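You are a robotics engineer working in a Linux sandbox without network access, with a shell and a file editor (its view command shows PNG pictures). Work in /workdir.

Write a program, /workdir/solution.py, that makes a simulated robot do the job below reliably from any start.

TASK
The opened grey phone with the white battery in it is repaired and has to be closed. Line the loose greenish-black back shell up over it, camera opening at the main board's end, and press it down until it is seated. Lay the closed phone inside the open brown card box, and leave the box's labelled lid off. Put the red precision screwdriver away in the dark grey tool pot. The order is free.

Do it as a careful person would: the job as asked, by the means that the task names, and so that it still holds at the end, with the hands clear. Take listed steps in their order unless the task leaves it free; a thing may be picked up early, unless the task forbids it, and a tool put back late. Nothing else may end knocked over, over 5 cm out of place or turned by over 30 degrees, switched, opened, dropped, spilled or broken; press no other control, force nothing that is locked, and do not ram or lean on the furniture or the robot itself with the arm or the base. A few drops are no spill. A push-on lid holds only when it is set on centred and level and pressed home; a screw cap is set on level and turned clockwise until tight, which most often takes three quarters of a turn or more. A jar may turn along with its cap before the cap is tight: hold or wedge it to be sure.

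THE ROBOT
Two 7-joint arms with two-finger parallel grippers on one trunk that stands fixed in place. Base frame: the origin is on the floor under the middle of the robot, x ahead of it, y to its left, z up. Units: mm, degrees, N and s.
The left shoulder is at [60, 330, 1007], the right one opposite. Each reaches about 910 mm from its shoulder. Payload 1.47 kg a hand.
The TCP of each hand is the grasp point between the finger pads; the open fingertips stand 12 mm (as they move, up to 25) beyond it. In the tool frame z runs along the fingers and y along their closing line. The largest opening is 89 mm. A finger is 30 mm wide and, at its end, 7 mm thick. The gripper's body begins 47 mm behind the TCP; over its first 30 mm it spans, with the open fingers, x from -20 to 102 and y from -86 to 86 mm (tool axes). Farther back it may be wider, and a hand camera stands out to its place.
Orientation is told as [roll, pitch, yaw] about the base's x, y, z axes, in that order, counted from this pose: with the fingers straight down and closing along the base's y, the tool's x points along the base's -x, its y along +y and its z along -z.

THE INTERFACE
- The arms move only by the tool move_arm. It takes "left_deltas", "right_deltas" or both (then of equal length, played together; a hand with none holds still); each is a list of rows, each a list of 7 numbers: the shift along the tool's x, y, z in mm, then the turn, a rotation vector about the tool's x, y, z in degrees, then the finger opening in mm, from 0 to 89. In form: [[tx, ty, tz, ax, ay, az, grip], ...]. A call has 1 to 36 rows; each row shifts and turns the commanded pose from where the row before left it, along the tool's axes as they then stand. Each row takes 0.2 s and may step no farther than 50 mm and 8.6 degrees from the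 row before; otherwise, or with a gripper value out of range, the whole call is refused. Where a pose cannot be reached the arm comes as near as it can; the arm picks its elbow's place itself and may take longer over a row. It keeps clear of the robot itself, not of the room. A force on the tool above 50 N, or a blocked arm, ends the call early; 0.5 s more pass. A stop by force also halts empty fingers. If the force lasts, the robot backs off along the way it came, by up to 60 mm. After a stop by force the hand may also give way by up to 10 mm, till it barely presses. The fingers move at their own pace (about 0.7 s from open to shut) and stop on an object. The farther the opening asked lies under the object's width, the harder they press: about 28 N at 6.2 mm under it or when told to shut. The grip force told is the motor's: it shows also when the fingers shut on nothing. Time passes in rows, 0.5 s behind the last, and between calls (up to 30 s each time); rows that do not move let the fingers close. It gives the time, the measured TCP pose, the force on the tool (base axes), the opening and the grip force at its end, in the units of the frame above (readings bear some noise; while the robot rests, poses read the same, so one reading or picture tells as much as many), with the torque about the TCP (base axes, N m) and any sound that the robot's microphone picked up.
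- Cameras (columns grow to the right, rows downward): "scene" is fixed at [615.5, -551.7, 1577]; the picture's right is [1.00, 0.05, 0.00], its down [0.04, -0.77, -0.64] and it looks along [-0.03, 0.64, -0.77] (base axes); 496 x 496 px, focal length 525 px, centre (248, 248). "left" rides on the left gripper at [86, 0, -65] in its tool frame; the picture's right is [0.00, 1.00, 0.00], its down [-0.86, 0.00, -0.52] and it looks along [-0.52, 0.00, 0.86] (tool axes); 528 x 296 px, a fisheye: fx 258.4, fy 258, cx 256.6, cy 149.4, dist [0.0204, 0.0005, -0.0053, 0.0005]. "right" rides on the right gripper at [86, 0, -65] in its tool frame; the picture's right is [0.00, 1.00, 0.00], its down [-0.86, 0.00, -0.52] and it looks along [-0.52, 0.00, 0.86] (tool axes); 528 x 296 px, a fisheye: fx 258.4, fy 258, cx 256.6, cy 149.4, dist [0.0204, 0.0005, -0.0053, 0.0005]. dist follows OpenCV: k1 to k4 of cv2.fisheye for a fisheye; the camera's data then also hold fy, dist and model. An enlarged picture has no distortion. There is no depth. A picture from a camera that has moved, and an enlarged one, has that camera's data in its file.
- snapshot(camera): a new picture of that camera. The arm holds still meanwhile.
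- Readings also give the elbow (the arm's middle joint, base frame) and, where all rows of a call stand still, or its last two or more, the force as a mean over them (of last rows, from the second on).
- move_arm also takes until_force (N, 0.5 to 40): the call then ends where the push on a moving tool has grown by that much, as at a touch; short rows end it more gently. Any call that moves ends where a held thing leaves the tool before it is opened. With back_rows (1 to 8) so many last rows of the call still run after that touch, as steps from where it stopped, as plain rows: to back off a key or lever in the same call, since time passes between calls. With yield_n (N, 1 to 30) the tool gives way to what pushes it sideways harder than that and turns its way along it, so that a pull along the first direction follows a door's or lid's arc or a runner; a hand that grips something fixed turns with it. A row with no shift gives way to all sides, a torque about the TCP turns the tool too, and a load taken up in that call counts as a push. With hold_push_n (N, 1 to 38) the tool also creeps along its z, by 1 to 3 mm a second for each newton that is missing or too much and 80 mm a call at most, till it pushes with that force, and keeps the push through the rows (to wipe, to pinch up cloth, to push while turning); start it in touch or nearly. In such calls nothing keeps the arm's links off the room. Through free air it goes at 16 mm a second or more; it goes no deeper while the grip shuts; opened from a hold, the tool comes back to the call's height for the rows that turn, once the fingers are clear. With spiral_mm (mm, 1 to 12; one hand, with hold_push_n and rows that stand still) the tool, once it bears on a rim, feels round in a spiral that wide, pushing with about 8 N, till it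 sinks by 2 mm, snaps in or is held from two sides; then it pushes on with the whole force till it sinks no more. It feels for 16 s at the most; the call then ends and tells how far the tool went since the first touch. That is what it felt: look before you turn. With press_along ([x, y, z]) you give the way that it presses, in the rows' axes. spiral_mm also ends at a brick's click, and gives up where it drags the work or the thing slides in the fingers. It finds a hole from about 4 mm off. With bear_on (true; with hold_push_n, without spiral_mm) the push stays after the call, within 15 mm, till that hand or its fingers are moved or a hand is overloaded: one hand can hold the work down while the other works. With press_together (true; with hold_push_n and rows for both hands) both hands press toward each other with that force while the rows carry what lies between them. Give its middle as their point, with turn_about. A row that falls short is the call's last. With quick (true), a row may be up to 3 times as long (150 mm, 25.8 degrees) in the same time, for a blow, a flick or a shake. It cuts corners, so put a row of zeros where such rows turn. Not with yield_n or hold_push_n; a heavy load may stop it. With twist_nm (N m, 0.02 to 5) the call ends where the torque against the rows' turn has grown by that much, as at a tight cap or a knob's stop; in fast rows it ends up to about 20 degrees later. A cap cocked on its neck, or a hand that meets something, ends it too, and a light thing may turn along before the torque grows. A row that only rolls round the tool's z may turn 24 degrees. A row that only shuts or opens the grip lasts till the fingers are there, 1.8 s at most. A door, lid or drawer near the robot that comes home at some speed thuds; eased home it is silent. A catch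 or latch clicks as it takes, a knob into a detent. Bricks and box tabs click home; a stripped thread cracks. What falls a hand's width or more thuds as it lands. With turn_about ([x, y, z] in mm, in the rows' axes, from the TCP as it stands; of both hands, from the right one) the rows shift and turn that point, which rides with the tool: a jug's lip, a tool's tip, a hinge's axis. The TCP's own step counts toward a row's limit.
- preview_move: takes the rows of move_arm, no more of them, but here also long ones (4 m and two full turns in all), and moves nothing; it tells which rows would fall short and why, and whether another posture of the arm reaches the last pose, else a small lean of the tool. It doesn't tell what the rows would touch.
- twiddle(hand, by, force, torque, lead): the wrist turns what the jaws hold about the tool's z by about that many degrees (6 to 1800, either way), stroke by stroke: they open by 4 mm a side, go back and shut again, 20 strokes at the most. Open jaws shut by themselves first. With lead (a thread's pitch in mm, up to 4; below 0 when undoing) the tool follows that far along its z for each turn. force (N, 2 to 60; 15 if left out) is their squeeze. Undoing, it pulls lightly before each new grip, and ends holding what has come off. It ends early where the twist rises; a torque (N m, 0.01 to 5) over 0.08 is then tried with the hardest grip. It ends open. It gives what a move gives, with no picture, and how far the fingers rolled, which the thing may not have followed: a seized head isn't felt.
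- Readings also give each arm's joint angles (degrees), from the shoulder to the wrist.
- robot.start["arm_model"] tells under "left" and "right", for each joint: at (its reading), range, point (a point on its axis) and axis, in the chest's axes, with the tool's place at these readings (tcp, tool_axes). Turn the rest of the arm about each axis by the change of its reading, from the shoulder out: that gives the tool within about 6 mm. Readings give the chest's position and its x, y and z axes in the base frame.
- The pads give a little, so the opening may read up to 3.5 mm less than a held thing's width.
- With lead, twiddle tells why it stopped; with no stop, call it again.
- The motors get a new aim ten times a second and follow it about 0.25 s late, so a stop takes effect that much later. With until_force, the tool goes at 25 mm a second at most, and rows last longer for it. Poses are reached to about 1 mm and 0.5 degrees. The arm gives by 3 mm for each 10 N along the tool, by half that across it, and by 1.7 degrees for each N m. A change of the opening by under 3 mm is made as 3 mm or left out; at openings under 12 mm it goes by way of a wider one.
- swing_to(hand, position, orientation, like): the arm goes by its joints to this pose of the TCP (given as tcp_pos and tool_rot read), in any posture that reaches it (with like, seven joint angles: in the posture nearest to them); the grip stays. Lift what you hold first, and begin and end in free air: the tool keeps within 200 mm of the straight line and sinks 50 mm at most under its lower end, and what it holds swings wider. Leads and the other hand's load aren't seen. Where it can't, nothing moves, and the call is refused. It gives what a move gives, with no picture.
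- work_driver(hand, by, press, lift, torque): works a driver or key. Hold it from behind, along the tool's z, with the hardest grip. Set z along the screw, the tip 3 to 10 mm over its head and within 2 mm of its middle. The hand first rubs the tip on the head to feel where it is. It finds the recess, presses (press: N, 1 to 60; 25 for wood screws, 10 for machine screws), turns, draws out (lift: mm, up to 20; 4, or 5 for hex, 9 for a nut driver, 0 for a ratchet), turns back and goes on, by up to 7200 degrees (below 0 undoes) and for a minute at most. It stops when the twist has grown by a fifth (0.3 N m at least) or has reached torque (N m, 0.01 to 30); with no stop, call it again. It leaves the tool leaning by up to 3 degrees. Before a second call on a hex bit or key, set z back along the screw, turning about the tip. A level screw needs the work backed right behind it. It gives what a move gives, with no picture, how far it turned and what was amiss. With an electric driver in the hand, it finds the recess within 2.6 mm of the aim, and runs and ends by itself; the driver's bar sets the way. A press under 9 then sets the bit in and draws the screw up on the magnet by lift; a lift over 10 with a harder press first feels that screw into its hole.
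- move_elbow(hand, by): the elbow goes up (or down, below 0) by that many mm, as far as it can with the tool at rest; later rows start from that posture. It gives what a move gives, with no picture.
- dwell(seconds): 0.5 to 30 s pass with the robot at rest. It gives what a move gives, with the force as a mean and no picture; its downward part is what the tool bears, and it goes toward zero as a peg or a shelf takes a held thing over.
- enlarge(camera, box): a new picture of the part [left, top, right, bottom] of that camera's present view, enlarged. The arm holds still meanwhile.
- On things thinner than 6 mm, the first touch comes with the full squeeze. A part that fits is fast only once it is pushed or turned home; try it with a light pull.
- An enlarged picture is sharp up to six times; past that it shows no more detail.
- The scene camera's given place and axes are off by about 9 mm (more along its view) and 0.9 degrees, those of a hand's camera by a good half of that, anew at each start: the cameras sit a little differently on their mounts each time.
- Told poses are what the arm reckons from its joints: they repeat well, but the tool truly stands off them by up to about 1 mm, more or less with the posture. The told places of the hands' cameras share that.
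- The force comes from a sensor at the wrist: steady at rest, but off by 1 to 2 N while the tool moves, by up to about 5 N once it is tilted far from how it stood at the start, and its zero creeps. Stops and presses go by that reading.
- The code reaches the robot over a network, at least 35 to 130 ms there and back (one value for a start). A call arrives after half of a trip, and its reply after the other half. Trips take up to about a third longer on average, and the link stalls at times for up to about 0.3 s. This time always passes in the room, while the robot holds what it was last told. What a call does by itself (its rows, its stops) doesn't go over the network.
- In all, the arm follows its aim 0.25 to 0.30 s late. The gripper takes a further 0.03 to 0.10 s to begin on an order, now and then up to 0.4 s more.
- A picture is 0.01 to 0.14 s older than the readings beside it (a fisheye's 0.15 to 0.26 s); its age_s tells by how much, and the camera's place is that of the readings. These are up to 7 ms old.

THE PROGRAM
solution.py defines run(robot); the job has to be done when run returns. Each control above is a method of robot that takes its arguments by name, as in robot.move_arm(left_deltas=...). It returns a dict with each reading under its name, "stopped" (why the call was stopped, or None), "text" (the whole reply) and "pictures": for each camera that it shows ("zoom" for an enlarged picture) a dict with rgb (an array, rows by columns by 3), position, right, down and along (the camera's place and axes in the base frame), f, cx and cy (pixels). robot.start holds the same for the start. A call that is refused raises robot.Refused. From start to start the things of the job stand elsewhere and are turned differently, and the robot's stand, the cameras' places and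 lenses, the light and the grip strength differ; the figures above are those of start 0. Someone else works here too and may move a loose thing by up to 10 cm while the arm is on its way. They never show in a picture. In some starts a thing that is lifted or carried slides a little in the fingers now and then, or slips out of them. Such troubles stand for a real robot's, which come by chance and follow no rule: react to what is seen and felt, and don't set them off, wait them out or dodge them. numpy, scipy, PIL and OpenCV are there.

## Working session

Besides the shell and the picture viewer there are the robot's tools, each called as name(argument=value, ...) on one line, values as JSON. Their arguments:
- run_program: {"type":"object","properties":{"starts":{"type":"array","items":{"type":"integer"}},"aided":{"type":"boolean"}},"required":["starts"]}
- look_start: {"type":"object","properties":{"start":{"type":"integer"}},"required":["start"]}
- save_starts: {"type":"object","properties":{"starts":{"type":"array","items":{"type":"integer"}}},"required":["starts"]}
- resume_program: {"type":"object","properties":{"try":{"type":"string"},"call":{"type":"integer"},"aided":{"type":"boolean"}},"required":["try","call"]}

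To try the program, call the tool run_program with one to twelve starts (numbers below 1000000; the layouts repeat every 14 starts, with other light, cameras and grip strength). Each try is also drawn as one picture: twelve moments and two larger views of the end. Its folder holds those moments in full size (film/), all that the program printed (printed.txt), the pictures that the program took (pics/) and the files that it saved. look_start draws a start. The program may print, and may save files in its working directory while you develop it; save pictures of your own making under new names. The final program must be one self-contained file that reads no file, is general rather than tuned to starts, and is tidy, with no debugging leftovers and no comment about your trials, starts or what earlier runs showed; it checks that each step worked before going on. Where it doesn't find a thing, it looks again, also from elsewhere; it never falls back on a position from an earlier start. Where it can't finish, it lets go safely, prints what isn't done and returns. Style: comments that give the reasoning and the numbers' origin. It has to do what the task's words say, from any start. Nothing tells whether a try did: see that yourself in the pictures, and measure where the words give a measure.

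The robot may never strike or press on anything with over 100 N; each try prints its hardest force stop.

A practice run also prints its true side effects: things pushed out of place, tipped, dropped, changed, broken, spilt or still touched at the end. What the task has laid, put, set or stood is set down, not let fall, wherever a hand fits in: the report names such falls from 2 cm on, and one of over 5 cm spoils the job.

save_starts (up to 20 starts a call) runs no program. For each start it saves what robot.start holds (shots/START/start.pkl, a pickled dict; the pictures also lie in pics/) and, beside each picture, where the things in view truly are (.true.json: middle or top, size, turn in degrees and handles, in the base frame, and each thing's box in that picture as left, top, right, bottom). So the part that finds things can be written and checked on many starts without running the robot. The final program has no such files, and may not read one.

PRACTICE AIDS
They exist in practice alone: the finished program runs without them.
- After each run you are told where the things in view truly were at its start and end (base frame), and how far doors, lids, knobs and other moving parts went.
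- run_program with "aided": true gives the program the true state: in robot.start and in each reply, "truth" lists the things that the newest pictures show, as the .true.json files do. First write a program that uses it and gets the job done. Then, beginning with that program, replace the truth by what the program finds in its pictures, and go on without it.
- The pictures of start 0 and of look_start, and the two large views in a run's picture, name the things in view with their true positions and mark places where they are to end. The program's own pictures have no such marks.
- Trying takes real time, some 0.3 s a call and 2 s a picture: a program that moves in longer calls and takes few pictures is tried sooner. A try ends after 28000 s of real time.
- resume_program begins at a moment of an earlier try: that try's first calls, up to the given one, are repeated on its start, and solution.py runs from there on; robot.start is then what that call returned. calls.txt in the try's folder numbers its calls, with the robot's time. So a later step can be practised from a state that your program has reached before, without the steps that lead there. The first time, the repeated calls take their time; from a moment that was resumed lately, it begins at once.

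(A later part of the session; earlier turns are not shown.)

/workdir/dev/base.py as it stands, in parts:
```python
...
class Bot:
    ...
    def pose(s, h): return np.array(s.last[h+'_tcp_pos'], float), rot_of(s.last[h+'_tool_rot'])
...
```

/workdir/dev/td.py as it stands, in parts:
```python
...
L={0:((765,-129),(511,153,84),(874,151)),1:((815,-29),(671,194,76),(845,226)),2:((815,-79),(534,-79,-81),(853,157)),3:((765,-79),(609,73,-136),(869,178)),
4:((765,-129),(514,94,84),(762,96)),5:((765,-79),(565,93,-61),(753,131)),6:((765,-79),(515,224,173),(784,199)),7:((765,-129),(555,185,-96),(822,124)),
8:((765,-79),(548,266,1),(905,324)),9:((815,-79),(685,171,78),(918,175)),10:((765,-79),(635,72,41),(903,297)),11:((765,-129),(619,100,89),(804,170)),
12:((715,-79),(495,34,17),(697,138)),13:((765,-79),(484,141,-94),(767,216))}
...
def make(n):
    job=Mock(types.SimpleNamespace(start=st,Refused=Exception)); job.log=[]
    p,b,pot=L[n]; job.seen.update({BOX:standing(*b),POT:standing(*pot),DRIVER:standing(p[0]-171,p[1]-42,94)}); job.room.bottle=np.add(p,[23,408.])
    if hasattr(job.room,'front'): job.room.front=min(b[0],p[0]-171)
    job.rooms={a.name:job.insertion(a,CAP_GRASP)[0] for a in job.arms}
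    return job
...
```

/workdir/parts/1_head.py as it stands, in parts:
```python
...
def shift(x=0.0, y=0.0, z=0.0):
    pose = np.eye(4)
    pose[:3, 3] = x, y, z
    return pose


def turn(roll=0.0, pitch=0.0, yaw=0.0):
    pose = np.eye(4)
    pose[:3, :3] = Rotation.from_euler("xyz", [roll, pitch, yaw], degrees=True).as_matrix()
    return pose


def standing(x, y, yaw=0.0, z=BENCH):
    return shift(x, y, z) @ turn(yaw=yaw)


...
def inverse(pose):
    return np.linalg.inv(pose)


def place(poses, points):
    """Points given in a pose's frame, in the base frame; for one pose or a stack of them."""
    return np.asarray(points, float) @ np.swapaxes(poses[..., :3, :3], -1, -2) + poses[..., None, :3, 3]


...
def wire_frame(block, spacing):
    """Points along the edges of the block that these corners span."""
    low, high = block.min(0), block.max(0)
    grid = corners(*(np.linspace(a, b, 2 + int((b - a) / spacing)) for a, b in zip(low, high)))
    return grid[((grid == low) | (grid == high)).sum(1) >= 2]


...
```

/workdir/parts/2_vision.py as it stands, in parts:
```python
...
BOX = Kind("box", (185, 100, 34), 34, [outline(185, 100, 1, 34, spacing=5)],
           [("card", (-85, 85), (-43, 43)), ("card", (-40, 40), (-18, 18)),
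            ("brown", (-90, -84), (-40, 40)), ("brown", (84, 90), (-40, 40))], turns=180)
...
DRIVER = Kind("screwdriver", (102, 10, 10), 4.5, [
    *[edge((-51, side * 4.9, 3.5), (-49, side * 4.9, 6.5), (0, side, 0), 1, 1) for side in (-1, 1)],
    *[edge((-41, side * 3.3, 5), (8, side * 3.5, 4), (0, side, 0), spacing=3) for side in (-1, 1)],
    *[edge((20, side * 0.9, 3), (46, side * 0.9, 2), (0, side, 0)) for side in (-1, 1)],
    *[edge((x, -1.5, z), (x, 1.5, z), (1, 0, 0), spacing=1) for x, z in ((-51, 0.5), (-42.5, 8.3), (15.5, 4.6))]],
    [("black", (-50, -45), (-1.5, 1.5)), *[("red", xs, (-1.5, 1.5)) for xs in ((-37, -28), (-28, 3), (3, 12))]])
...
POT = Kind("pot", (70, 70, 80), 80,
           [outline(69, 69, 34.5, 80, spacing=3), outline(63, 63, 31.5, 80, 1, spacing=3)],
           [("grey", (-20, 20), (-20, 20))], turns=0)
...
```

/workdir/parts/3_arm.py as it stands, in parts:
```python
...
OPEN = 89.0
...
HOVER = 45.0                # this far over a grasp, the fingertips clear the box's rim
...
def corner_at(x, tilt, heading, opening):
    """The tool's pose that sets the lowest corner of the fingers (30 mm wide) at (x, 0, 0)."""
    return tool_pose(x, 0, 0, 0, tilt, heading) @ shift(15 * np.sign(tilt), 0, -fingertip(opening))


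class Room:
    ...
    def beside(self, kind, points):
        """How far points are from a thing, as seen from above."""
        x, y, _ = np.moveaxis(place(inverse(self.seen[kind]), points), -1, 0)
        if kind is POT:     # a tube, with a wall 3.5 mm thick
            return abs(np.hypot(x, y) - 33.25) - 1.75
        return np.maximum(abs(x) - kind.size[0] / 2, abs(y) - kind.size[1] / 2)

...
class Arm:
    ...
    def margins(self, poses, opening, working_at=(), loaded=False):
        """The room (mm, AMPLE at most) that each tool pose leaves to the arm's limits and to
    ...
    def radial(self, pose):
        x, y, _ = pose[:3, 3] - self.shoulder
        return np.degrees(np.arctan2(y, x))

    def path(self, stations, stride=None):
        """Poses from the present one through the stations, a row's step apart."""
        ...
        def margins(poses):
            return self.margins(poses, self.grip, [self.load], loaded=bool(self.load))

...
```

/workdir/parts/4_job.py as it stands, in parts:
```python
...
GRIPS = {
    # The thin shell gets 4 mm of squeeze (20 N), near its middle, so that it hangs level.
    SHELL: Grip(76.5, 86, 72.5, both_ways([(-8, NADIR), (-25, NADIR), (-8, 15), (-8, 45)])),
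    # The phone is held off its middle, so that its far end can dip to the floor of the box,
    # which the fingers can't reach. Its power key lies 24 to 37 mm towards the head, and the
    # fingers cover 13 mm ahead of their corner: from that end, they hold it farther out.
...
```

```bash
cd /workdir; sed -n 330,622p parts/4_job.py
```

```text
    def line_up(self, arm, kind, goal, high, short):
        """Bring the held thing over another and measure both in the same pictures, so that
        the camera's errors cancel: from behind or beside it and that high up, where
        most of the other shows, then from 16 mm up and that far short. goal() gives the
        held thing's aim."""
        def station(back, aside, up):
            tool = goal() @ inverse(arm.hold)
            return shift(*aside * unit(tool[:2, 1]) - back * unit(tool[:2, 0]), up) @ tool

        for _ in range(LOOKS):
            # Of the stations with room, the nearest lies on the way. The one behind is worth
            # 60 mm more: from the side, a thing's flank shows and makes it seem too wide.
            stations = np.array([station(100, 0, high), station(0, 120, high), station(0, -120, high)])
            rooms = np.minimum(arm.margins(stations, arm.grip, [arm.load], loaded=True), 3)
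            ways = np.linalg.norm(stations[:, :3, 3] - arm.pose[:3, 3], axis=1)
            arm.travel(stations[np.argmax(100 * rooms - ways + [60, 0, 0])])
            if self.relocate(arm, kind):
                arm.travel(station(short, 0, high))
                touched = arm.play(arm.path([station(short, 0, 16)], 4), until_force=3)["stopped"]
                if not touched and self.confirm(arm, kind):
                    return
                arm.withdraw()
        raise Failed(f"can't line the {arm.load.name} up with the {kind.name}")

    def hover(self, point, height, tilts, opening, short=0):
        """Bring a hand's fingertips that high over a point, or short of it, at the first tilt
        that leaves room. Gives the arm, and its pose when lowered by that height."""
        options = [(arm, shift(*point) @ turn(yaw=arm.radial(shift(*point))) @ corner_at(-short, tilt, 0, opening))
                   for tilt in tilts for arm in self.working + self.arms]
        touchable = [SHELL, PHONE, CLOSED, BOX]
        _, arm, goal = max(((min(8, *arm.margins(lifted(goal, 0, height), opening, touchable)), arm, goal)
                            for arm, goal in options), key=first)
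        self.use(arm)
        arm.set_grip(opening)
        arm.travel(shift(z=height) @ goal)
        return arm, goal

    def shove(self, start, end):
        """Push with shut fingertips, slowly and level, from one point to another."""
        arm, goal = self.hover(start, HOVER, range(0, 57, 8), 0)
        if arm.touch_down(goal, 0) > 3:
            raise Failed("there is no room for a finger beside the phone")
        # The phone slides at 2 N; what takes 10 N is jammed.
        arm.play(arm.path([shift(*end - start) @ goal], 4), until_force=10)
        arm.withdraw()

    def clear_away(self):
        """Put what is held on a free spot, failing that right below, and take the hands away."""
        def put_back(arm):
            if arm.load:
                spots, ways = self.free_spots(arm.load)
                rooms = self.margin_at(arm, arm.load, spots, inverse(arm.hold))
                if np.any(rooms > LEAST):
                    self.set_down(arm, spots[np.argmin(np.where(rooms > LEAST, ways, np.inf))])

        def put_below(arm):
            if arm.load:
                arm.touch_down(shift(z=BENCH - arm.load_corners()[:, 2].min()) @ arm.pose)
                self.let_go(arm, arm.pose @ arm.hold)

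        for arm in self.working:
            for move in (Arm.withdraw, put_back, put_below):
                with contextlib.suppress(*self.troubles):
                    move(arm)
        with contextlib.suppress(*self.troubles):
            self.use(None)

    # ------------------------------------------------ the shell

    def close_phone(self):
        self.survey(PHONE, SHELL)
        arm = self.take(SHELL, GRIPS[SHELL].grasps,
                        lambda arm, grasp: arm.margins(lifted(self.seen[PHONE] @ grasp, 4, HOVER), OPEN, [PHONE]).min())
        self.line_up(arm, PHONE, lambda: self.seen[PHONE], 26, 35)
        # The shell's rim guides it home from 1.5 mm off; it then lies 3.5 mm up.
        arm.touch_down(self.seen[PHONE] @ next(self.aims) @ inverse(arm.hold), 3)
        self.let_go(arm, shift(z=3.5) @ self.seen[PHONE])
        if not self.relocate(arm, SHELL):
            raise Failed("the shell didn't stay on the phone")
        self.press()
        self.note_closed(True)

    def press(self):
        """Press the middle of the shell with shut fingers till its clips snap."""
        # The more upright the hand, the less its wrist gives.
        arm, goal = self.hover((*self.seen[SHELL][:2, 3], BENCH + 10.5), 25, range(8, 57, 4), 0)
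        empty, pushed, snapped = arm.force, np.zeros(3), False
        if abs(arm.touch_down(goal)) > 5:
            raise Failed("the shell isn't felt at its height")
        # A stretched arm also gives sideways, which would drag the phone; so the aim goes down
        # by 2 mm at a time, and aside by 0.5 mm for each N that is felt that way.
        try:
            while not snapped:
                force = arm.force - empty
                if force[2] > 44 or pushed[2] < -60:
                    raise Failed("the shell doesn't snap")
                step = np.clip(0.5 * force * [1, 1, 0], -2, 2) - [0, 0, 2]
                pushed += step
                snapped = "snap" in str(arm.play([shift(*step) @ arm.pose]).get("heard"))
        finally:
            arm.play([shift(*-pushed * share) @ arm.pose for share in (0.25, 0.5, 0.75, 1)])
        arm.go(shift(z=HOVER) @ goal, 15)

    # ------------------------------------------------ the box

    def box_phone(self):
        self.survey(CLOSED, BOX)
        # A finger with its bar needs 20 mm. Nearer to the box than that, the phone has fallen there.
        if self.room.beside(BOX, place(self.seen[CLOSED], wire_frame(CLOSED.hull, 15))).min() > 20:
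            self.lay_phone()
        remedies = [self.sweep_rim, self.push_clear, self.lay_phone]
        while not self.lies_in_box():
            if not remedies:
                raise Failed("the phone doesn't lie in the box")
            remedies.pop(0)()
        del self.seen[CLOSED]
        self.loose -= {CLOSED, BOX}

    def lies_in_box(self):
        """Look down from 150 mm, where the fingers are out of the way. With the phone in the
        box, card shows on all four rims but not in the middle. Else see where the phone is."""
        def warmth(xs, ys, z):
            """Red over blue, which is 0.5 more for card than for the phone, with or without glare."""
            points = place(self.seen[BOX], corners(np.linspace(*xs, 9), np.linspace(*ys, 9), [z]))
            return np.median(view.read(view.log, view.project(points)) @ [1, 0, -1])

        x, y = (self.seen[CLOSED] + self.seen[BOX])[:2, 3] / 2
        arm, _ = self.hover((x, y, BENCH + 150), 0, (NADIR, 40, 50), OPEN, 60)
        if not self.confirm(arm, BOX):
            self.relocate(arm, BOX)
        view = self.look_at(arm, BOX, self.seen[BOX])
        rims = [warmth(*ranges, BOX.level) for side in (-1, 1)
                for ranges in (((-60, 60), [side * 48] * 2), ([side * 90.5] * 2, (-25, 25)))]
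        if min(rims) > warmth((-50, 50), (-20, 20), 12) + 0.28:
            return True
        self.relocate(arm, CLOSED, LEANS)
        return False

    def lay_phone(self):
        def ways(arm, grasp):
            """The room at the box, and the phone's pose in it, for both ways round."""
            forward = turn(yaw=0 if grasp[0, 0] > 0 else 180)
            goals = [self.seen[BOX] @ turn(yaw=yaw) @ IN_BOX @ forward for yaw in (0, 180)]
            return [(arm.margins(lifted(goal @ grasp, 0, 42), 79, [BOX, CLOSED]).min(), goal) for goal in goals]

        def goal():
            return max(ways(arm, inverse(arm.hold)), key=first)[1]

        self.seen[CLOSED] = laid_flat(self.seen[CLOSED])
        arm = self.take(CLOSED, GRIPS[CLOSED].grasps, lambda arm, grasp: max(ways(arm, grasp), key=first)[0])
        self.line_up(arm, BOX, goal, 42, 0)
        aim = goal()
        if arm.touch_down(aim @ inverse(arm.hold)) > 7 or not self.confirm(arm, BOX):
            raise Failed("the phone doesn't go down into the box")
        # The box is 95 mm wide inside and each finger 7 mm thick: they may open to 79 mm.
        arm.release(78.5)
        self.seen[CLOSED] = laid_flat(aim, BENCH + 4)
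        arm.go(shift(z=60) @ arm.pose, 10)

    def sweep_rim(self):
        """Pass a finger 2 mm over each wall that the phone may lean on, towards the side on
        which the phone's middle is. That pushes its raised edge off the rim."""
        box = self.seen[BOX]
        phone = inverse(box) @ self.seen[CLOSED]
        beyond = abs(phone[:2, 3]) - BOX.size[:2] / 2
        for axis in (0, 1):
            side, wall = np.sign(phone[axis, 3]), BOX.size[axis] / 2
            spans = side * place(phone, CLOSED.hull)[:, axis]
            # The finger starts 35 mm off the phone: its own half, and the error of a leaning outline.
            if beyond.max() < 0 and spans.max() > wall:
                stops = spans.max() + 35, wall - 8
            elif 0 <= beyond[axis] == beyond.max():
                stops = spans.min() - 35, wall + 8
            else:
                continue
            points = np.array([[*phone[:2, 3], BENCH - box[2, 3] + BOX.size[2] + 2]] * 2)
            points[:, axis] = side * np.array(stops)
            self.shove(*place(box, points))

    def push_clear(self):
        """Push a phone that lies flat against the box along its length, till the fingers fit round it."""
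        phone = laid_flat(self.seen[CLOSED])
        ways = np.arange(-180, 181, 10)
        spots = np.array([phone @ shift(way) for way in ways])
        rooms = np.max([self.margin_at(arm, CLOSED, spots, grasp)
                        for arm in self.arms for grasp in GRIPS[CLOSED].grasps], axis=0)
        gaps = self.room.clearance(place(spots, wire_frame(CLOSED.hull, 15)), [CLOSED])
        # It may graze the box, and go 25 mm nearer to the bench's edge than any thing's middle is.
        ways = ways[(rooms > 6) & (gaps > -8) & (spots[:, 0, 3] > self.front() - 25)]
        if self.room.beside(BOX, phone[None, :3, 3]) < 0 or not len(ways):
            raise Failed("the phone can't be pushed clear of the box")
        way = min(ways, key=abs)
        if way:
            end = -np.sign(way) * CLOSED.size[0] / 2
            self.shove(*place(phone, [(end - np.sign(way) * 30, 0, 1.5), (end + way, 0, 1.5)]))
            self.seen[CLOSED] = phone @ shift(way)

    # ------------------------------------------------ the pot

    def insertion(self, arm, grasp):
        """The room and the tool's pose for the best way to stand the screwdriver in the pot, tip
        on the floor (3 mm up). Leaning it moves the hand off the bottle or brings it in reach."""
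        pot = self.seen[POT]
        # Headings of the hand, leans, ways of leaning, and whether the shaft passes the rim
        # (34 mm above its middle) as far out as it may: 22 mm, 6 mm clear of the wall.
        ways = corners(np.arange(-64, 65, 4), (4, 11, 18, 26), np.arange(-120, 121, 20), (0, 1))
        tools = np.array([standing(*pot[:2, 3], heading + way)
                          @ shift(out * (22 - 34 * np.tan(np.radians(lean))), 0, 3 + 43 * np.cos(np.radians(lean)))
                          @ turn(pitch=lean) @ turn(0, 90, 180 - way) @ shift(-8, 0, -4) @ grasp
                          for heading, lean, way, out in ways])
        # The fingers may meet the rim when the tip still has 12 mm to go.
        rooms = np.min([arm.margins(shift(z=height) @ tools, 16, [DRIVER]) for height in (12, OVER_POT)], axis=0)
        # With room enough, the hand points along the arm and the cap leans away from it.
        best = np.argmax(rooms - abs(ways - [arm.radial(pot), 18, 0, 0]) @ [0.02, 0.05, 0.01, 2])
        return rooms[best], tools[best]

    def stow_driver(self):
        try:
            self.survey(DRIVER, POT)
        except Failed:
            # Not on the bench: it may have slipped right over the pot.
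            if POT not in self.seen or not self.stands_in_pot(self.arms):
                raise
        else:
            if not self.stands_in_pot([self.insert_driver()]):
                raise Failed("the screwdriver doesn't show in the pot")
        self.loose.remove(DRIVER)

    def insert_driver(self):
        """Take the screwdriver by its cap and stand it in the pot. Gives the arm that did it."""
        def risk(way):
            """Were the screwdriver to slip over the box, it would lie where no finger fits. A
            row there counts as much as 20 other rows, or as 40 mm nearer to the bench's edge."""
            middles = (np.array(way) @ arm.hold)[:, :3, 3]
            over = (self.room.beside(BOX, middles) < 25).sum() if BOX in self.seen else 0
            return over + len(way) / 20 - middles[:, 0].min() / 40

        arm = self.take(DRIVER, [CAP_GRASP], lambda arm, grasp: self.insertion(arm, grasp)[0])
        goal = before_pot(self.insertion(arm, inverse(arm.hold))[1])
        arm.travel(goal, min([arm.route(goal), *arm.detours(goal)], key=risk))
        for _ in range(LOOKS):
            self.measure_swing(arm)
            if self.relocate(arm, POT):
                break
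            arm.travel(before_pot(self.insertion(arm, inverse(arm.hold))[1]))
        else:
            raise Failed("the pot doesn't stand still")
        _, tool = self.insertion(arm, inverse(arm.hold))
        arm.travel(shift(z=OVER_POT) @ tool)
        if arm.touch_down(tool, 10) > 18:
            raise Failed("the screwdriver doesn't go down into the pot")
        arm.release(16)
        del self.seen[DRIVER]
        arm.withdraw()
        return arm

    def stands_in_pot(self, arms):
        """Whether 30 square mm of red, a tenth of the handle, show in the pot's mouth. The cap
        hides the handle if it points at the camera, but not from two places."""
        _, tool, arm = max(((*self.insertion(arm, CAP_GRASP), arm) for arm in arms), key=first)
        self.use(arm)
        arm.grip = 16
        lookouts = before_pot(tool) @ np.array([shift(y=aside) for aside in (0, -80, 80)])
        mouth = corners(range(-31, 32), range(-31, 32), [POT.level])
        mouth = place(self.seen[POT], mouth[np.hypot(*mouth.T[:2]) < 32])
        for lookout in (lookouts[0], lookouts[1 + arm.margins(lookouts[1:], arm.grip).argmax()]):
            arm.travel(lookout)
            if (self.look_at(arm, POT, self.seen[POT]).colour_at("red", mouth) > 0.5).sum() > 30:
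                return True
        return False


def run(robot):
    job = Job(robot)
    # Each step is due as long as its thing lies loose.
    steps = {SHELL: ("close the phone", job.close_phone),
             CLOSED: ("lay the closed phone in the box", job.box_phone),
             DRIVER: ("put the screwdriver in the pot", job.stow_driver)}
    failures = dict.fromkeys(steps, 0)
    while due := [kind for kind in steps if kind in job.loose and failures[kind] < TRIES]:
        name, step = steps[due[0]]
        try:
            step()
            print(f"Done: {name}.")
        except job.troubles as trouble:
            print(f"Trouble ({name}): {trouble}.")
            failures[due[0]] += 1
            job.clear_away()
    job.clear_away()
    for kind, (name, _) in steps.items():
        if kind in job.loose or kind is CLOSED and SHELL in job.loose:
            print(f"Not done, or not seen to be done: {name}.")
```

```bash
cd /workdir; cat dev/td.py; cat /tmp/t6.py; cat dev/e12.py; cat build.sh
```

```text
# offline: share of landing places of a slipped driver from which the planner has a plan
from lib import *
import types,sys
from multiprocessing import Pool
st=pickle.load(open('../shots/0/start.pkl','rb'))
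L={0:((765,-129),(511,153,84),(874,151)),1:((815,-29),(671,194,76),(845,226)),2:((815,-79),(534,-79,-81),(853,157)),3:((765,-79),(609,73,-136),(869,178)),
4:((765,-129),(514,94,84),(762,96)),5:((765,-79),(565,93,-61),(753,131)),6:((765,-79),(515,224,173),(784,199)),7:((765,-129),(555,185,-96),(822,124)),
8:((765,-79),(548,266,1),(905,324)),9:((815,-79),(685,171,78),(918,175)),10:((765,-79),(635,72,41),(903,297)),11:((765,-129),(619,100,89),(804,170)),
12:((715,-79),(495,34,17),(697,138)),13:((765,-79),(484,141,-94),(767,216))}
class Mock(Job):
    def pick(self,arm,kind,grasp,*a):
        self.log.append((arm.name[0],self.seen[kind][:2,3].round().tolist(),round(yaw_of(self.seen[kind]))))
        arm.pose=shift(z=25)@self.seen[kind]@grasp; arm.load=kind; arm.hold=inverse(GRIPS[kind].squared(grasp)); arm.grip=0; self.homes.setdefault(kind,self.seen[kind]); self.last=grasp; return True
    def set_down(self,arm,pose): arm.route(shift(z=25)@pose@inverse(arm.hold)); self.seen[arm.load]=pose; arm.load=None
def make(n):
    job=Mock(types.SimpleNamespace(start=st,Refused=Exception)); job.log=[]
    p,b,pot=L[n]; job.seen.update({BOX:standing(*b),POT:standing(*pot),DRIVER:standing(p[0]-171,p[1]-42,94)}); job.room.bottle=np.add(p,[23,408.])
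    if hasattr(job.room,'front'): job.room.front=min(b[0],p[0]-171)
    job.rooms={a.name:job.insertion(a,CAP_GRASP)[0] for a in job.arms}
    return job
def take(job): return job.take(DRIVER,[CAP_GRASP],lambda arm,grasp:job.rooms[arm.name])
def route(job):
    arm=take(job); tool=job.insertion(arm,CAP_GRASP)[1]; goal=shift(*-90*unit(tool[:2,2]),OVER_POT)@tool
    risk=lambda way:(job.room.beside(BOX,(np.array(way)@arm.hold)[:,:3,3])<25).sum()+len(way)/20-(np.array(way)@arm.hold)[:,0,3].min()/40
    way=min([arm.route(goal),*arm.detours(goal)],key=risk); arm.pose=goal; way=way+arm.path([shift(z=OVER_POT)@tool],10); arm.load=None
    return arm,(np.array(way)@arm.hold)[:,:3,3]
def one(n):
    job=make(n); arm,pts=route(job); rng=np.random.default_rng(n); out=[]; first_log=list(job.log)
    while len(out)<int(sys.argv[1]):
        p=pts[rng.integers(len(pts))]; pose=standing(*p[:2]+rng.normal(0,(p[2]-750)/5,2),rng.uniform(-180,180)); w=place(pose,wire_frame(DRIVER.hull,10))
        if job.room.beside(BOX,pose[None,:3,3])<0: out.append((*pose[:2,3],yaw_of(pose),'box')); continue
        if np.linalg.norm(pose[:2,3]-job.seen[POT][:2,3])<35: out.append((*pose[:2,3],yaw_of(pose),'pot')); continue
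        if job.room.beside(BOX,w).min()<0 or np.linalg.norm(w[:,:2]-job.seen[POT][:2,3],axis=1).min()<35 or np.linalg.norm(w[:,:2]-job.room.bottle,axis=1).min()<43: continue
        job.seen[DRIVER]=pose; job.log=[]
        try: take(job); r='ok%d'%len(job.log)
        except Failed as e: r='FAIL'; job.log and print(n,e,job.log)
        for a in job.arms: a.load=None
        out.append((*pose[:2,3],yaw_of(pose),r))
    return n,arm.name,first_log,pts,out
if __name__=='__main__':
    with Pool(2) as P: R=P.map(one,[int(a) for a in sys.argv[2:]] or range(14),1)
    import collections; tiles=[]; tot=collections.Counter()
    for n,name,log,pts,out in R:
        c=collections.Counter(o[3] for o in out); tot+=c; print(n,name,len(pts),log,dict(sorted(c.items())))
        im=np.full((620,700,3),255,np.uint8); px=lambda p:(int(430-p[1]),int(1030-p[0])); p,b,pot=L[n]
        cv2.polylines(im,[np.array([px(q) for q in place(standing(*b),BOX.hull)[[0,2,6,4]]])],True,(30,90,160),2)
        cv2.circle(im,px(pot),35,(80,80,80),2); cv2.circle(im,px(np.add(p,[23,408])),43,(200,80,0),2); cv2.polylines(im,[np.array([px(q) for q in pts])],False,(0,0,0),2)
        for x,y,yaw,r in out:
            e=place(standing(x,y,yaw),[(-51,0,0),(51,0,0)]); col=(0,0,255) if r=='FAIL' else (170,220,170) if r[:2]=='ok' else (200,0,200)
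            cv2.line(im,px(e[0]),px(e[1]),col,2 if r=='FAIL' else 1); cv2.circle(im,px(e[0]),4,col,-1)
        cv2.putText(im,str(n)+name[0],(5,40),0,1.3,(0,0,0),2); tiles.append(cv2.resize(im,None,fx=.45,fy=.45,interpolation=cv2.INTER_AREA))
    print(dict(tot)); from mont import mont; mont(tiles,'/tmp/m.png',5)
import sys; sys.path.insert(0,'/workdir/dev')
from td import *
C={1:((819,202,139),(848,226)),2:((838,84,8),(853,157)),3:((835,158,-65),(871,178)),9:((890,149,146),(919,175))}
for n,(d,pot) in C.items():
    job=make(n); job.seen[POT]=standing(*pot); job.seen[DRIVER]=standing(*d)
    for name,xs,sk in (('handle',(-40,-30,-15,0,10),54),('handle72',(-40,-30,-15,0,10),72),('blade',(25,35,44),54),('blade72',(25,35,44),72)):
        P=corners(xs,(15,31,42,53,60),[s+h for s in range(-sk,sk+1,9) for h in (0,180)]); T=job.seen[DRIVER]@np.array([corner_at(*p,7) for p in P]); o=[]
        for w in (24,40,57):
            m=np.max([a.margins(T,w,[DRIVER]) for a in job.arms],0); o.append('w%d %.0f %s'%(w,m.max(),P[m.argmax()].astype(int).tolist()))
        m=np.max([np.minimum(a.margins(T,40,[DRIVER]),a.margins(shift(z=45)@T,89,[DRIVER])) for a in job.arms],0)
        print(n,name,' | '.join(o),'| hover %.0f'%m.max())
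# dev experiment: let the driver go late on its way to the pot, once
_rng=np.random.default_rng()
@_wrap(Arm,'travel')
def _(orig,self,goal,way=None):
    if way and self.load is DRIVER and not _D.__dict__.get('dropped'):
        _D.dropped=True; self.follow(way[:len(way)-_rng.integers(0,5)]); self.release(30); del self.room.seen[DRIVER]; self.play([],8)
        _log('DROPPED at',self.pose[:3,3].round()); raise Failed('let go for practice')
    return orig(self,goal,way)
@_wrap(Job,'pick')
def _(orig,self,arm,kind,grasp):
    if kind is DRIVER: _log('GRASP tilt %.0f heading %.0f x %.0f room %.0f'%(slope_of(grasp@DOWN),yaw_of(grasp@DOWN),place(grasp,[(-15,0,25)])[0,0],self.margin_at(arm,kind,self.seen[kind],grasp)[0]))
    return orig(self,arm,kind,grasp)
#!/bin/sh
cd /workdir
cat parts/1_head.py parts/2_vision.py parts/3_arm.py parts/4_job.py > solution.py
[ "$1" = dev ] && cat dev/devlog.py >> solution.py
python3 -c "import ast;ast.parse(open('solution.py').read());exec(open('solution.py').read())" && wc -l solution.py
```

```bash
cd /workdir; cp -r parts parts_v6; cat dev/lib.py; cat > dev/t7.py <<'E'
# offline: driver tangent to the pot's near half; share with some grasp, for several grasp sets
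from td import *
def grasps(xs,heads,tilts=(31,42,53),step=18): return np.array([corner_at(x,t,h+s,7) for x in xs for h in heads for t in tilts for s in range(-54,55,step)])
SETS={'now':np.array(GRIPS[DRIVER].grasps),'capend':np.vstack([grasps([-40.5],[0]),grasps([13.5],[180])]),'cap':grasps([-47],[0]),'blade':grasps([42],[180]),'blade30':grasps([30],[180])}
def one(n):
    job=make(n); rng=np.random.default_rng(n); out=[]; pot=job.seen[POT]
    while len(out)<14:
        a=180+rng.uniform(-100,100); pose=pot@turn(yaw=a)@shift(39+rng.exponential(4))@turn(yaw=rng.choice([-90,90]))@shift(rng.uniform(-15,42))
        w=place(pose,wire_frame(DRIVER.hull,10))
        if job.room.beside(BOX,w).min()<0 or np.linalg.norm(w[:,:2]-job.room.bottle,axis=1).min()<43: continue
        job.seen[DRIVER]=pose; r=[]
        for G in SETS.values():
            T=pose@G; best=[-99,-99]
            for arm in job.arms:
                low=np.zeros(len(G)); ops=(30+33*abs(G[:,0,1])).round()
                for o in set(ops): low[ops==o]=arm.margins(T[ops==o],o,[DRIVER])
                best=np.maximum(best,[np.minimum(low,arm.margins(shift(z=HOVER)@T,OPEN,[DRIVER])).max(),low.max()])
            r.append(best)
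        out.append(r)
    return np.array(out)
if __name__=='__main__':
    with Pool(2) as P: R=P.map(one,range(14),1)
    for n,r in enumerate(R): print(n,(np.maximum.accumulate(r[:,:,0],1)>2).mean(0).round(2),(np.maximum.accumulate(r[:,:,1],1)>2).mean(0).round(2))
    r=np.vstack(R); print(list(SETS),(np.maximum.accumulate(r[:,:,0],1)>2).mean(0).round(2),(np.maximum.accumulate(r[:,:,1],1)>2).mean(0).round(2),(r[:,:,0]>2).mean(0).round(2))
E
./build.sh; cd dev; time OMP_NUM_THREADS=1 python3 t7.py
```

```text
import pickle,sys,json,glob,re,numpy as np
exec(''.join(open('/workdir/parts/'+f).read() for f in ('1_head.py','2_vision.py','3_arm.py','4_job.py')))
np.set_printoptions(suppress=True,linewidth=200,precision=1)
TN={PHONE:'opened grey phone',SHELL:'black back shell',CLOSED:'black back shell',BOX:'brown card job box',DRIVER:'red precision screwdriver',POT:'grey tool pot'}
KN={k.name:k for k in TN}
def load(path):
    d=pickle.load(open(path,'rb')); v=View(d['pic'],d['camera']); v.rgb=d['pic']['rgb']
    for b in finger_blocks(d['opening'])+body_blocks(d['opening']): v.hide(place(d['tool'],b))
    return d,v
def layout(n):
    out={}
    for f in glob.glob(f'/workdir/shots/{n%14}/**/*.true.json',recursive=True):
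        j=json.load(open(f))
        for t in (j if isinstance(j,list) else j.get('things',[])):
            if 'centre' in t: out[t['name']]=t
            elif 'top' in t: out.setdefault(t['name'],dict(t,centre=t['top']))
    out.setdefault('black back shell',dict(centre=np.add(out['opened grey phone']['centre'],[-125,-141,1]),yaw=-90))
    return out
def terr(kind,pose,t):
    off={PHONE:90,SHELL:90,CLOSED:90,BOX:0,DRIVER:94,POT:0}[kind]
    per=360 if kind in (SHELL,CLOSED) else max(kind.turns,1)
    a=wrapped((yaw_of(pose)-t['yaw']-off)*360/per)*per/360
    return np.linalg.norm(pose[:2,3]-t['centre'][:2]),a
1330 solution.py
0 [0.2 0.3 0.4 0.5 0.5] [0.3 0.3 0.4 0.5 0.5]
1 [0.3 0.5 0.5 0.9 0.9] [0.4 0.6 0.6 0.9 0.9]
2 [0.7 0.7 0.7 0.9 0.9] [0.7 0.7 0.7 0.9 0.9]
3 [0.2 0.4 0.4 0.6 0.6] [0.2 0.4 0.4 0.6 0.6]
4 [0.6 0.7 0.8 0.8 0.8] [0.6 0.7 0.8 0.8 0.8]
5 [0.5 0.8 0.9 1.  1. ] [0.5 0.8 0.9 1.  1. ]
6 [0.4 0.7 0.7 0.9 0.9] [0.6 0.8 0.8 1.  1. ]
7 [0.6 0.7 0.7 1.  1. ] [0.6 0.7 0.7 1.  1. ]
8 [0. 0. 0. 0. 0.] [0. 0. 0. 0. 0.]
9 [0.3 0.4 0.4 0.5 0.5] [0.3 0.4 0.4 0.5 0.6]
10 [0.  0.  0.  0.1 0.1] [0.  0.  0.  0.1 0.1]
11 [0.2 0.2 0.2 0.6 0.6] [0.2 0.2 0.2 0.6 0.6]
12 [0.8 0.9 0.9 0.9 0.9] [0.8 0.9 0.9 0.9 0.9]
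13 [0.6 0.6 0.6 0.8 0.8] [0.6 0.6 0.6 0.8 0.8]
['now', 'capend', 'cap', 'blade', 'blade30'] [0.4 0.5 0.5 0.7 0.7] [0.4 0.5 0.6 0.7 0.7] [0.4 0.5 0.3 0.5 0.4]
real	0m11.987s
user	0m22.303s
sys	0m1.110s
```

```bash
cd /workdir/dev; cat > t8.py <<'E'
# offline: driver tangent to the pot's near half; which remedies have room
from td import *
def grasps(xs,heads,tilts=(31,42,53),sk=54): return np.array([corner_at(x,t,h+s,7) for x in xs for h in heads for t in tilts for s in range(-sk,sk+1,18)])
SETS={'now+':np.vstack([GRIPS[DRIVER].grasps,grasps([-40.5],[0]),grasps([13.5],[180])]),'blade18':grasps([42],[180],sk=18),'blade36':grasps([42],[180],sk=36),'blade54':grasps([42],[180]),'blade60':grasps([42],[180],(62,)),'h62':np.vstack([grasps([-40.5],[0],(62,)),grasps([13.5],[180],(62,))])}
def one(n):
    job=make(n); rng=np.random.default_rng(n); out=[]; pot=job.seen[POT]
    while len(out)<20:
        a=180+rng.uniform(-100,100); pose=pot@turn(yaw=a)@shift(39+rng.exponential(4))@turn(yaw=rng.choice([-90,90]))@shift(rng.uniform(-15,42))
        w=place(pose,wire_frame(DRIVER.hull,10))
        if job.room.beside(BOX,w).min()<0 or np.linalg.norm(w[:,:2]-job.room.bottle,axis=1).min()<43: continue
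        job.seen[DRIVER]=pose; r=[]
        for G in SETS.values():
            T=pose@G; best=-99
            for arm in job.arms:
                low=np.zeros(len(G)); ops=(30+33*abs(G[:,0,1])).round()
                for o in set(ops): low[ops==o]=arm.margins(T[ops==o],o,[DRIVER])
                best=np.maximum(best,np.minimum(low,arm.margins(shift(z=HOVER)@T,OPEN,[DRIVER])).max())
            r.append(best)
        # rake: shut fingers behind an end, on the pot's side
        side=np.sign((inverse(pose)@pot)[1,3]); best=-99
        for arm in job.arms:
            T=np.array([shift(*place(pose,[(x,side*y,0)])[0])@turn(yaw=arm.radial(pose)+h)@corner_at(0,t,0,0) for x in (-48,46) for y in (16,24) for h in range(-45,46,15) for t in (15,31,42,53)])
            best=max(best,np.minimum(arm.margins(T,0,[DRIVER]),arm.margins(shift(z=HOVER)@T,0,[DRIVER])).max())
        out.append(r+[best])
    return np.array(out)
if __name__=='__main__':
    np.set_printoptions(precision=2)
    with Pool(2) as P: R=P.map(one,range(14),1)
    for n,r in enumerate(R): print(n,(np.maximum.accumulate(r,1)>2).mean(0),(r[:,[0,-1]].max(1)>2).mean())
    r=np.vstack(R); print(list(SETS),(np.maximum.accumulate(r,1)>2).mean(0),(r>2).mean(0),(r[:,[0,-1]].max(1)>2).mean())
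E
time OMP_NUM_THREADS=1 python3 t8.py
```

```text
0 [0.2 0.3 0.3 0.3 0.3 0.3 0.4] 0.4
1 [0.45 0.5  0.65 0.75 0.75 0.75 0.75] 0.7
2 [0.7 0.8 0.8 0.8 0.8 0.8 0.8] 0.8
3 [0.35 0.4  0.45 0.5  0.5  0.5  0.6 ] 0.55
4 [0.8  0.8  0.8  0.8  0.8  0.8  0.85] 0.85
5 [0.8  0.8  0.85 0.85 0.85 0.85 0.9 ] 0.9
6 [0.8  0.85 0.95 0.95 0.95 0.95 1.  ] 0.95
7 [0.75 0.8  0.9  0.95 0.95 0.95 0.95] 0.8
8 [0.  0.  0.  0.  0.  0.  0.1] 0.1
9 [0.35 0.4  0.4  0.45 0.45 0.45 0.6 ] 0.55
10 [0.   0.   0.   0.05 0.05 0.05 0.15] 0.15
11 [0.3  0.45 0.5  0.65 0.65 0.65 0.75] 0.6
12 [0.85 0.85 0.85 0.9  0.9  0.9  0.9 ] 0.9
13 [0.6  0.65 0.7  0.75 0.75 0.75 0.8 ] 0.75
['now+', 'blade18', 'blade36', 'blade54', 'blade60', 'h62'] [0.5  0.54 0.58 0.62 0.62 0.62 0.68] [0.5  0.25 0.35 0.44 0.   0.   0.59] 0.6428571428571429
real	0m20.887s
user	0m37.714s
sys	0m1.612s
```

```bash
cd /workdir/dev; cat > /tmp/t9.py <<'E'
import sys; sys.path.insert(0,'/workdir/dev')
from td import *
job=make(0); left=job.arms[1]; job.room.seen.clear(); job.room.bottle=None
for t in (15,31,42,53,58,62):
    for h in (0,20,40,60):
        d=np.arange(700,960,5); T=np.array([standing(*left.shoulder[:2]+[x,0],h)@corner_at(0,t,0,7) for x in d])
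        m=np.minimum(left.margins(T,30),left.margins(shift(z=45)@T,89)); print(t,h,d[m>2].max() if (m>2).any() else None,m.max().round(),end=' | ')
    print()
for n in L: print(n,[round(np.linalg.norm(np.array(L[n][2])-a.shoulder[:2])) for a in job.arms],end='; ')
E
OMP_NUM_THREADS=1 python3 /tmp/t9.py
```

```text
15 0 765 15.0 | 15 20 760 15.0 | 15 40 750 15.0 | 15 60 735 15.0 | 
31 0 825 15.0 | 31 20 815 15.0 | 31 40 795 15.0 | 31 60 765 15.0 | 
42 0 855 13.0 | 42 20 845 13.0 | 42 40 820 13.0 | 42 60 775 13.0 | 
53 0 870 7.0 | 53 20 865 7.0 | 53 40 835 7.0 | 53 60 785 7.0 | 
58 0 None 1.0 | 58 20 None 1.0 | 58 40 None 1.0 | 58 60 None 1.0 | 
62 0 None -5.0 | 62 20 None -5.0 | 62 40 None -5.0 | 62 60 None -5.0 | 
0 [945, 833]; 1 [962, 792]; 2 [931, 812]; 3 [955, 823]; 4 [821, 740]; 5 [832, 721]; 6 [897, 736]; 7 [887, 789]; 8 [1069, 845]; 9 [996, 872]; 10 [1051, 844]; 11 [896, 761]; 12 [790, 665]; 13 [893, 716]; 
```

```bash
cd /workdir; ls runs | grep 027; grep -v " judge " runs/027_start92/log.txt | sed -n '/DROPPED/,$p' | cut -c1-220 | head -120
```

```text
027_start84
027_start85
027_start86
027_start87
027_start91
027_start92
027_start93
027_start94
224 DROPPED at [819. 180. 941.]
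Trouble (put the screwdriver in the pot): let go for practice.
225  #112 travel l [ 420.  440. 1110.   -0.   15.    0.] n 13 m 15 top 1110 
228  #113 travel l [ 560.  160. 1100.   -0.   31.    0.] n 8 m 15 top 1108 
231  v29 find screwdriver 0.01 c0.00 (526.8 228.5 750.1 y-3.6 t0)  T[882, 37, 754] y16.0 t88 z[745.0, 762.0]
231  v29 find pot 0.58 c0.93 (907.4 322.9 750.0 y0.0 t0)  T[905, 324, 790] y-13.0 t0 z[750.0, 830.0]
231  #115 travel l [ 420.  440. 1110.   -0.   15.    0.] n 8 m 15 top 1110 
239  #116 travel r [ 560. -160. 1100.   -0.   31.    0.] n 8 m 15 top 1108 
242  v30 find screwdriver 0.50 c0.28 (877.3 39.1 750.2 y-78.3 t0)  T[882, 37, 754] y16.0 t88 z[745.0, 762.0]
242  v30 find pot 0.15 c0.86 (1004.9 201.6 750.2 y0.0 t0)  T[905, 324, 790] y-13.0 t0 z[750.0, 830.0]
242  #118 travel r [ 420. -440. 1110.   -0.   15.    0.] n 8 m 15 top 1110 
251  #119 travel l [ 640.   40. 1100.   -0.   31.   -0.] n 12 m 15 top 1109 
254  v31 find screwdriver 0.01 c0.01 (1017.2 70.3 750.0 y177.1 t0)  T[882, 37, 754] y16.0 t88 z[745.0, 762.0]
254  v31 find pot 0.70 c0.99 (907.6 324.0 750.3 y0.0 t0)  T[905, 324, 790] y-13.0 t0 z[750.0, 830.0]
254  #121 travel l [ 420.  440. 1110.   -0.   15.    0.] n 12 m 15 top 1110 
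264  #122 travel r [ 640.  -40. 1100.   -0.   31.    0.] n 12 m 15 top 1109 
267  v32 find screwdriver 0.16 c0.18 (877.4 38.2 750.0 y-77.5 t0)  T[882, 37, 754] y16.0 t88 z[745.0, 762.0]
267  v32 find pot 0.54 c0.82 (1002.4 274.2 750.4 y0.0 t0)  T[905, 324, 790] y-13.0 t0 z[750.0, 830.0]
267  #124 travel r [ 420. -440. 1110.   -0.   15.    0.] n 12 m 15 top 1110 
277  #125 travel l [ 500.  300. 1100.   -0.   31.    0.] n 5 m 15 top 1106 
279  v33 find screwdriver 0.29 c0.24 (877.6 37.4 749.9 y-79.2 t0)  T[882, 37, 754] y16.0 t88 z[745.0, 762.0]
279  v33 find pot 0.37 c0.97 (885.5 328.9 750.2 y0.0 t0)  T[905, 324, 790] y-13.0 t0 z[750.0, 830.0]
279  #127 travel l [ 420.  440. 1110.   -0.   15.    0.] n 5 m 15 top 1110 
286  #128 travel r [ 500. -300. 1100.   -0.   31.   -0.] n 5 m 15 top 1106 
288  v34 find screwdriver 0.73 c0.39 (875.1 37.8 749.7 y-80.0 t0)  T[882, 37, 754] y16.0 t88 z[745.0, 762.0]
288  v34 find pot 0.00 c1.00 (786.2 202.2 750.0 y0.0 t0)  T[905, 324, 790] y-13.0 t0 z[750.0, 830.0]
288 GRASP tilt 53 heading 36 x -33 room 7
288 PICK screwdriver left
288  #130 travel r [ 420. -440. 1110.   -0.   15.    0.] n 5 m 15 top 1110 
297  #131 travel l [862.  78. 822.  -0.  53. -44.] n 16 m 11 top 1092 
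301    joints [ 172.  -77. -134.   58.  -14.   13.  -42.]
301  v36 find screwdriver 0.16 c0.17 (882.2 38.2 749.7 y-79.2 t0)  T[882, 37, 754] y16.0 t88 z[745.0, 762.0]
310   #138 touch off [ 0.5 -0.3 -0.2  0.3 -0.  -0.3] z 776.7 stopped
311  v38 fit screwdriver 0.66 (883.1 40.0 751.0 y-77.8 t0)  T[882, 37, 754] y16.0 t88 z[745.0, 762.0]
313   #141 grip 6.6 tips z 751.8 Fz 0.4
315 picked True
315  #142 travel l [ 558. -146.  802.   -0.   53.   34.] n 16 m 15 top 803 overbox 0
318    joints [ 175.  -96.  -92.   91. -149.   95.   96.]
Trouble (put the screwdriver in the pot): the left arm fell short.
320  #144 travel l [ 558. -146.  802.   -0.   53.   34.] n 5 m 15 top 817 overbox 0
321    joints [ 175.  -96.  -90.   92. -148.   96.   94.]
326   #147 touch off [0.1 1.1 1.  0.1 0.  0. ] z 778.2 stopped
330  #149 travel l [ 420.  440. 1110.   -0.   15.    0.] n 16 m 15 top 1110 
334    joints [104. -94. -30. 118. -72. 133.  46.]
334  #150 travel l [ 560.  160. 1100.   -0.   31.    0.] n 8 m 15 top 1107 
336    joints [136. -78. -52. 113. -94. 110.  66.]
336  v39 find screwdriver 0.84 c0.59 (698.9 -61.2 749.7 y10.6 t0)  T[700, -66, 754] y105.0 t88 z[745.0, 762.0]
336  v39 find pot 0.54 c0.94 (907.9 322.2 750.0 y0.0 t0)  T[905, 324, 790] y-13.0 t0 z[750.0, 830.0]
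336  #152 travel l [ 420.  440. 1110.   -0.   15.    0.] n 8 m 15 top 1110 
340    joints [104. -93. -30. 118. -72. 133.  45.]
340  #153 travel r [ 560. -160. 1100.   -0.   31.    0.] n 8 m 15 top 1109 
343  v40 find screwdriver 0.96 c0.89 (696.7 -64.8 750.0 y11.4 t0)  T[700, -66, 754] y105.0 t88 z[745.0, 762.0]
343  v40 find pot 0.17 c0.72 (1002.6 201.8 750.3 y0.0 t0)  T[905, 324, 790] y-13.0 t0 z[750.0, 830.0]
343 GRASP tilt 20 heading 180 x -24 room 15
343 PICK screwdriver left
343  #155 travel r [ 420. -440. 1110.   -0.   15.    0.] n 8 m 15 top 1110 
347  #156 travel l [ 652.  -75.  824.   -0.  -20. -169.] n 26 m 15 top 1099 
363   #161 touch off [ 0.1 -0.2  0.1 -0.   0.2 -0. ] z 778.5 stopped
364  v42 fit screwdriver 0.70 (699.1 -66.1 749.5 y10.8 t0)  T[700, -66, 754] y105.0 t88 z[745.0, 762.0]
366   #164 grip 10.1 tips z 750.3 Fz 1.3
368 picked True
368  #165 travel l [835. 222. 943.  32.  69.  10.] n 45 m 9 top 943 overbox 0
379    joints [ 58.  95. -93.  70.  38.  37.  51.]
379   swing 2
379  #169 travel l [897. 283. 934.  58.  60. -17.] n 9 m 3 top 941 overbox 0
383    joints [ 38.  94. -94.  45.  30.  40.  44.]
388   #171 touch off [ 0.1 -1.2 15.   0.3  0.1 -0.1] z 854.1 stopped
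Trouble (put the screwdriver in the pot): the left hand has no clear way.
394  #174 travel l [ 560.  160. 1100.   -0.   31.    0.] n 19 m -19 top 1100 
399  v45 find screwdriver 0.19 c0.24 (967.1 330.2 749.6 y-10.3 t0)  T[905, 321, 796] y-30.0 t36 z[750.0, 841.0]
399  v45 find pot 0.55 c0.77 (908.5 322.4 749.7 y0.0 t0)  T[905, 323, 790] y-13.0 t0 z[750.0, 830.0]
399  #176 travel l [ 420.  440. 1110.   -0.   15.    0.] n 8 m 15 top 1110 
408  #177 travel r [ 560. -160. 1100.   -0.   31.    0.] n 8 m 15 top 1109 
410  v46 find screwdriver 0.01 c0.00 (935.3 -322.7 749.9 y179.9 t0)  T[905, 321, 796] y-30.0 t36 z[750.0, 841.0]
410  v46 find pot 0.14 c0.74 (996.9 202.1 749.6 y0.0 t0)  T[905, 323, 790] y-13.0 t0 z[750.0, 830.0]
410  #179 travel r [ 420. -440. 1110.   -0.   15.    0.] n 8 m 15 top 1110 
419  #180 travel l [ 640.   40. 1100.   -0.   31.   -0.] n 12 m 15 top 1109 
422  v47 find screwdriver 0.01 c0.00 (1057.7 69.5 750.2 y177.4 t0)  T[905, 321, 796] y-30.0 t36 z[750.0, 841.0]
422  v47 find pot 0.64 c0.93 (909.9 323.2 749.9 y0.0 t0)  T[905, 323, 790] y-13.0 t0 z[750.0, 830.0]
422  #182 travel l [ 420.  440. 1110.   -0.   15.    0.] n 12 m 15 top 1110 
431  #183 travel r [ 640.  -40. 1100.   -0.   31.    0.] n 12 m 15 top 1109 
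435  v48 find screwdriver 0.01 c0.00 (629.8 293.1 749.9 y84.4 t0)  T[905, 321, 796] y-30.0 t36 z[750.0, 841.0]
435  v48 find pot 0.52 c0.78 (1001.3 246.5 750.1 y0.0 t0)  T[905, 323, 790] y-13.0 t0 z[750.0, 830.0]
435  #185 travel r [ 420. -440. 1110.   -0.   15.    0.] n 12 m 15 top 1110 
444  #186 travel l [ 500.  300. 1100.   -0.   31.    0.] n 5 m 15 top 1107 
446  v49 find screwdriver 0.01 c0.00 (526.0 220.7 750.2 y-4.8 t0)  T[905, 321, 796] y-30.0 t36 z[750.0, 841.0]
446  v49 find pot 0.40 c0.96 (884.8 330.7 749.8 y0.0 t0)  T[905, 323, 790] y-13.0 t0 z[750.0, 830.0]
446  #188 travel l [ 420.  440. 1110.   -0.   15.    0.] n 5 m 15 top 1110 
454  #189 travel r [ 500. -300. 1100.   -0.   31.   -0.] n 5 m 15 top 1109 
456  v50 find screwdriver 0.01 c0.00 (936.2 -321.5 750.1 y179.0 t0)  T[905, 321, 796] y-30.0 t36 z[750.0, 841.0]
456  v50 find pot 0.00 c1.00 (784.6 203.7 750.0 y0.0 t0)  T[905, 323, 790] y-13.0 t0 z[750.0, 830.0]
456  #191 travel r [ 420. -440. 1110.   -0.   15.    0.] n 5 m 15 top 1110 
464  #192 travel l [839. 228. 942.  39.  61.   0.] n 17 m 11 top 1110 
469    joints [ 55.  78. -74.  70.   9.  32.  54.]
469   red True
Done: put the screwdriver in the pot.
470  #195 travel l [ 420.  440. 1110.   -0.   15.    0.] n 17 m 11 top 1110 
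```

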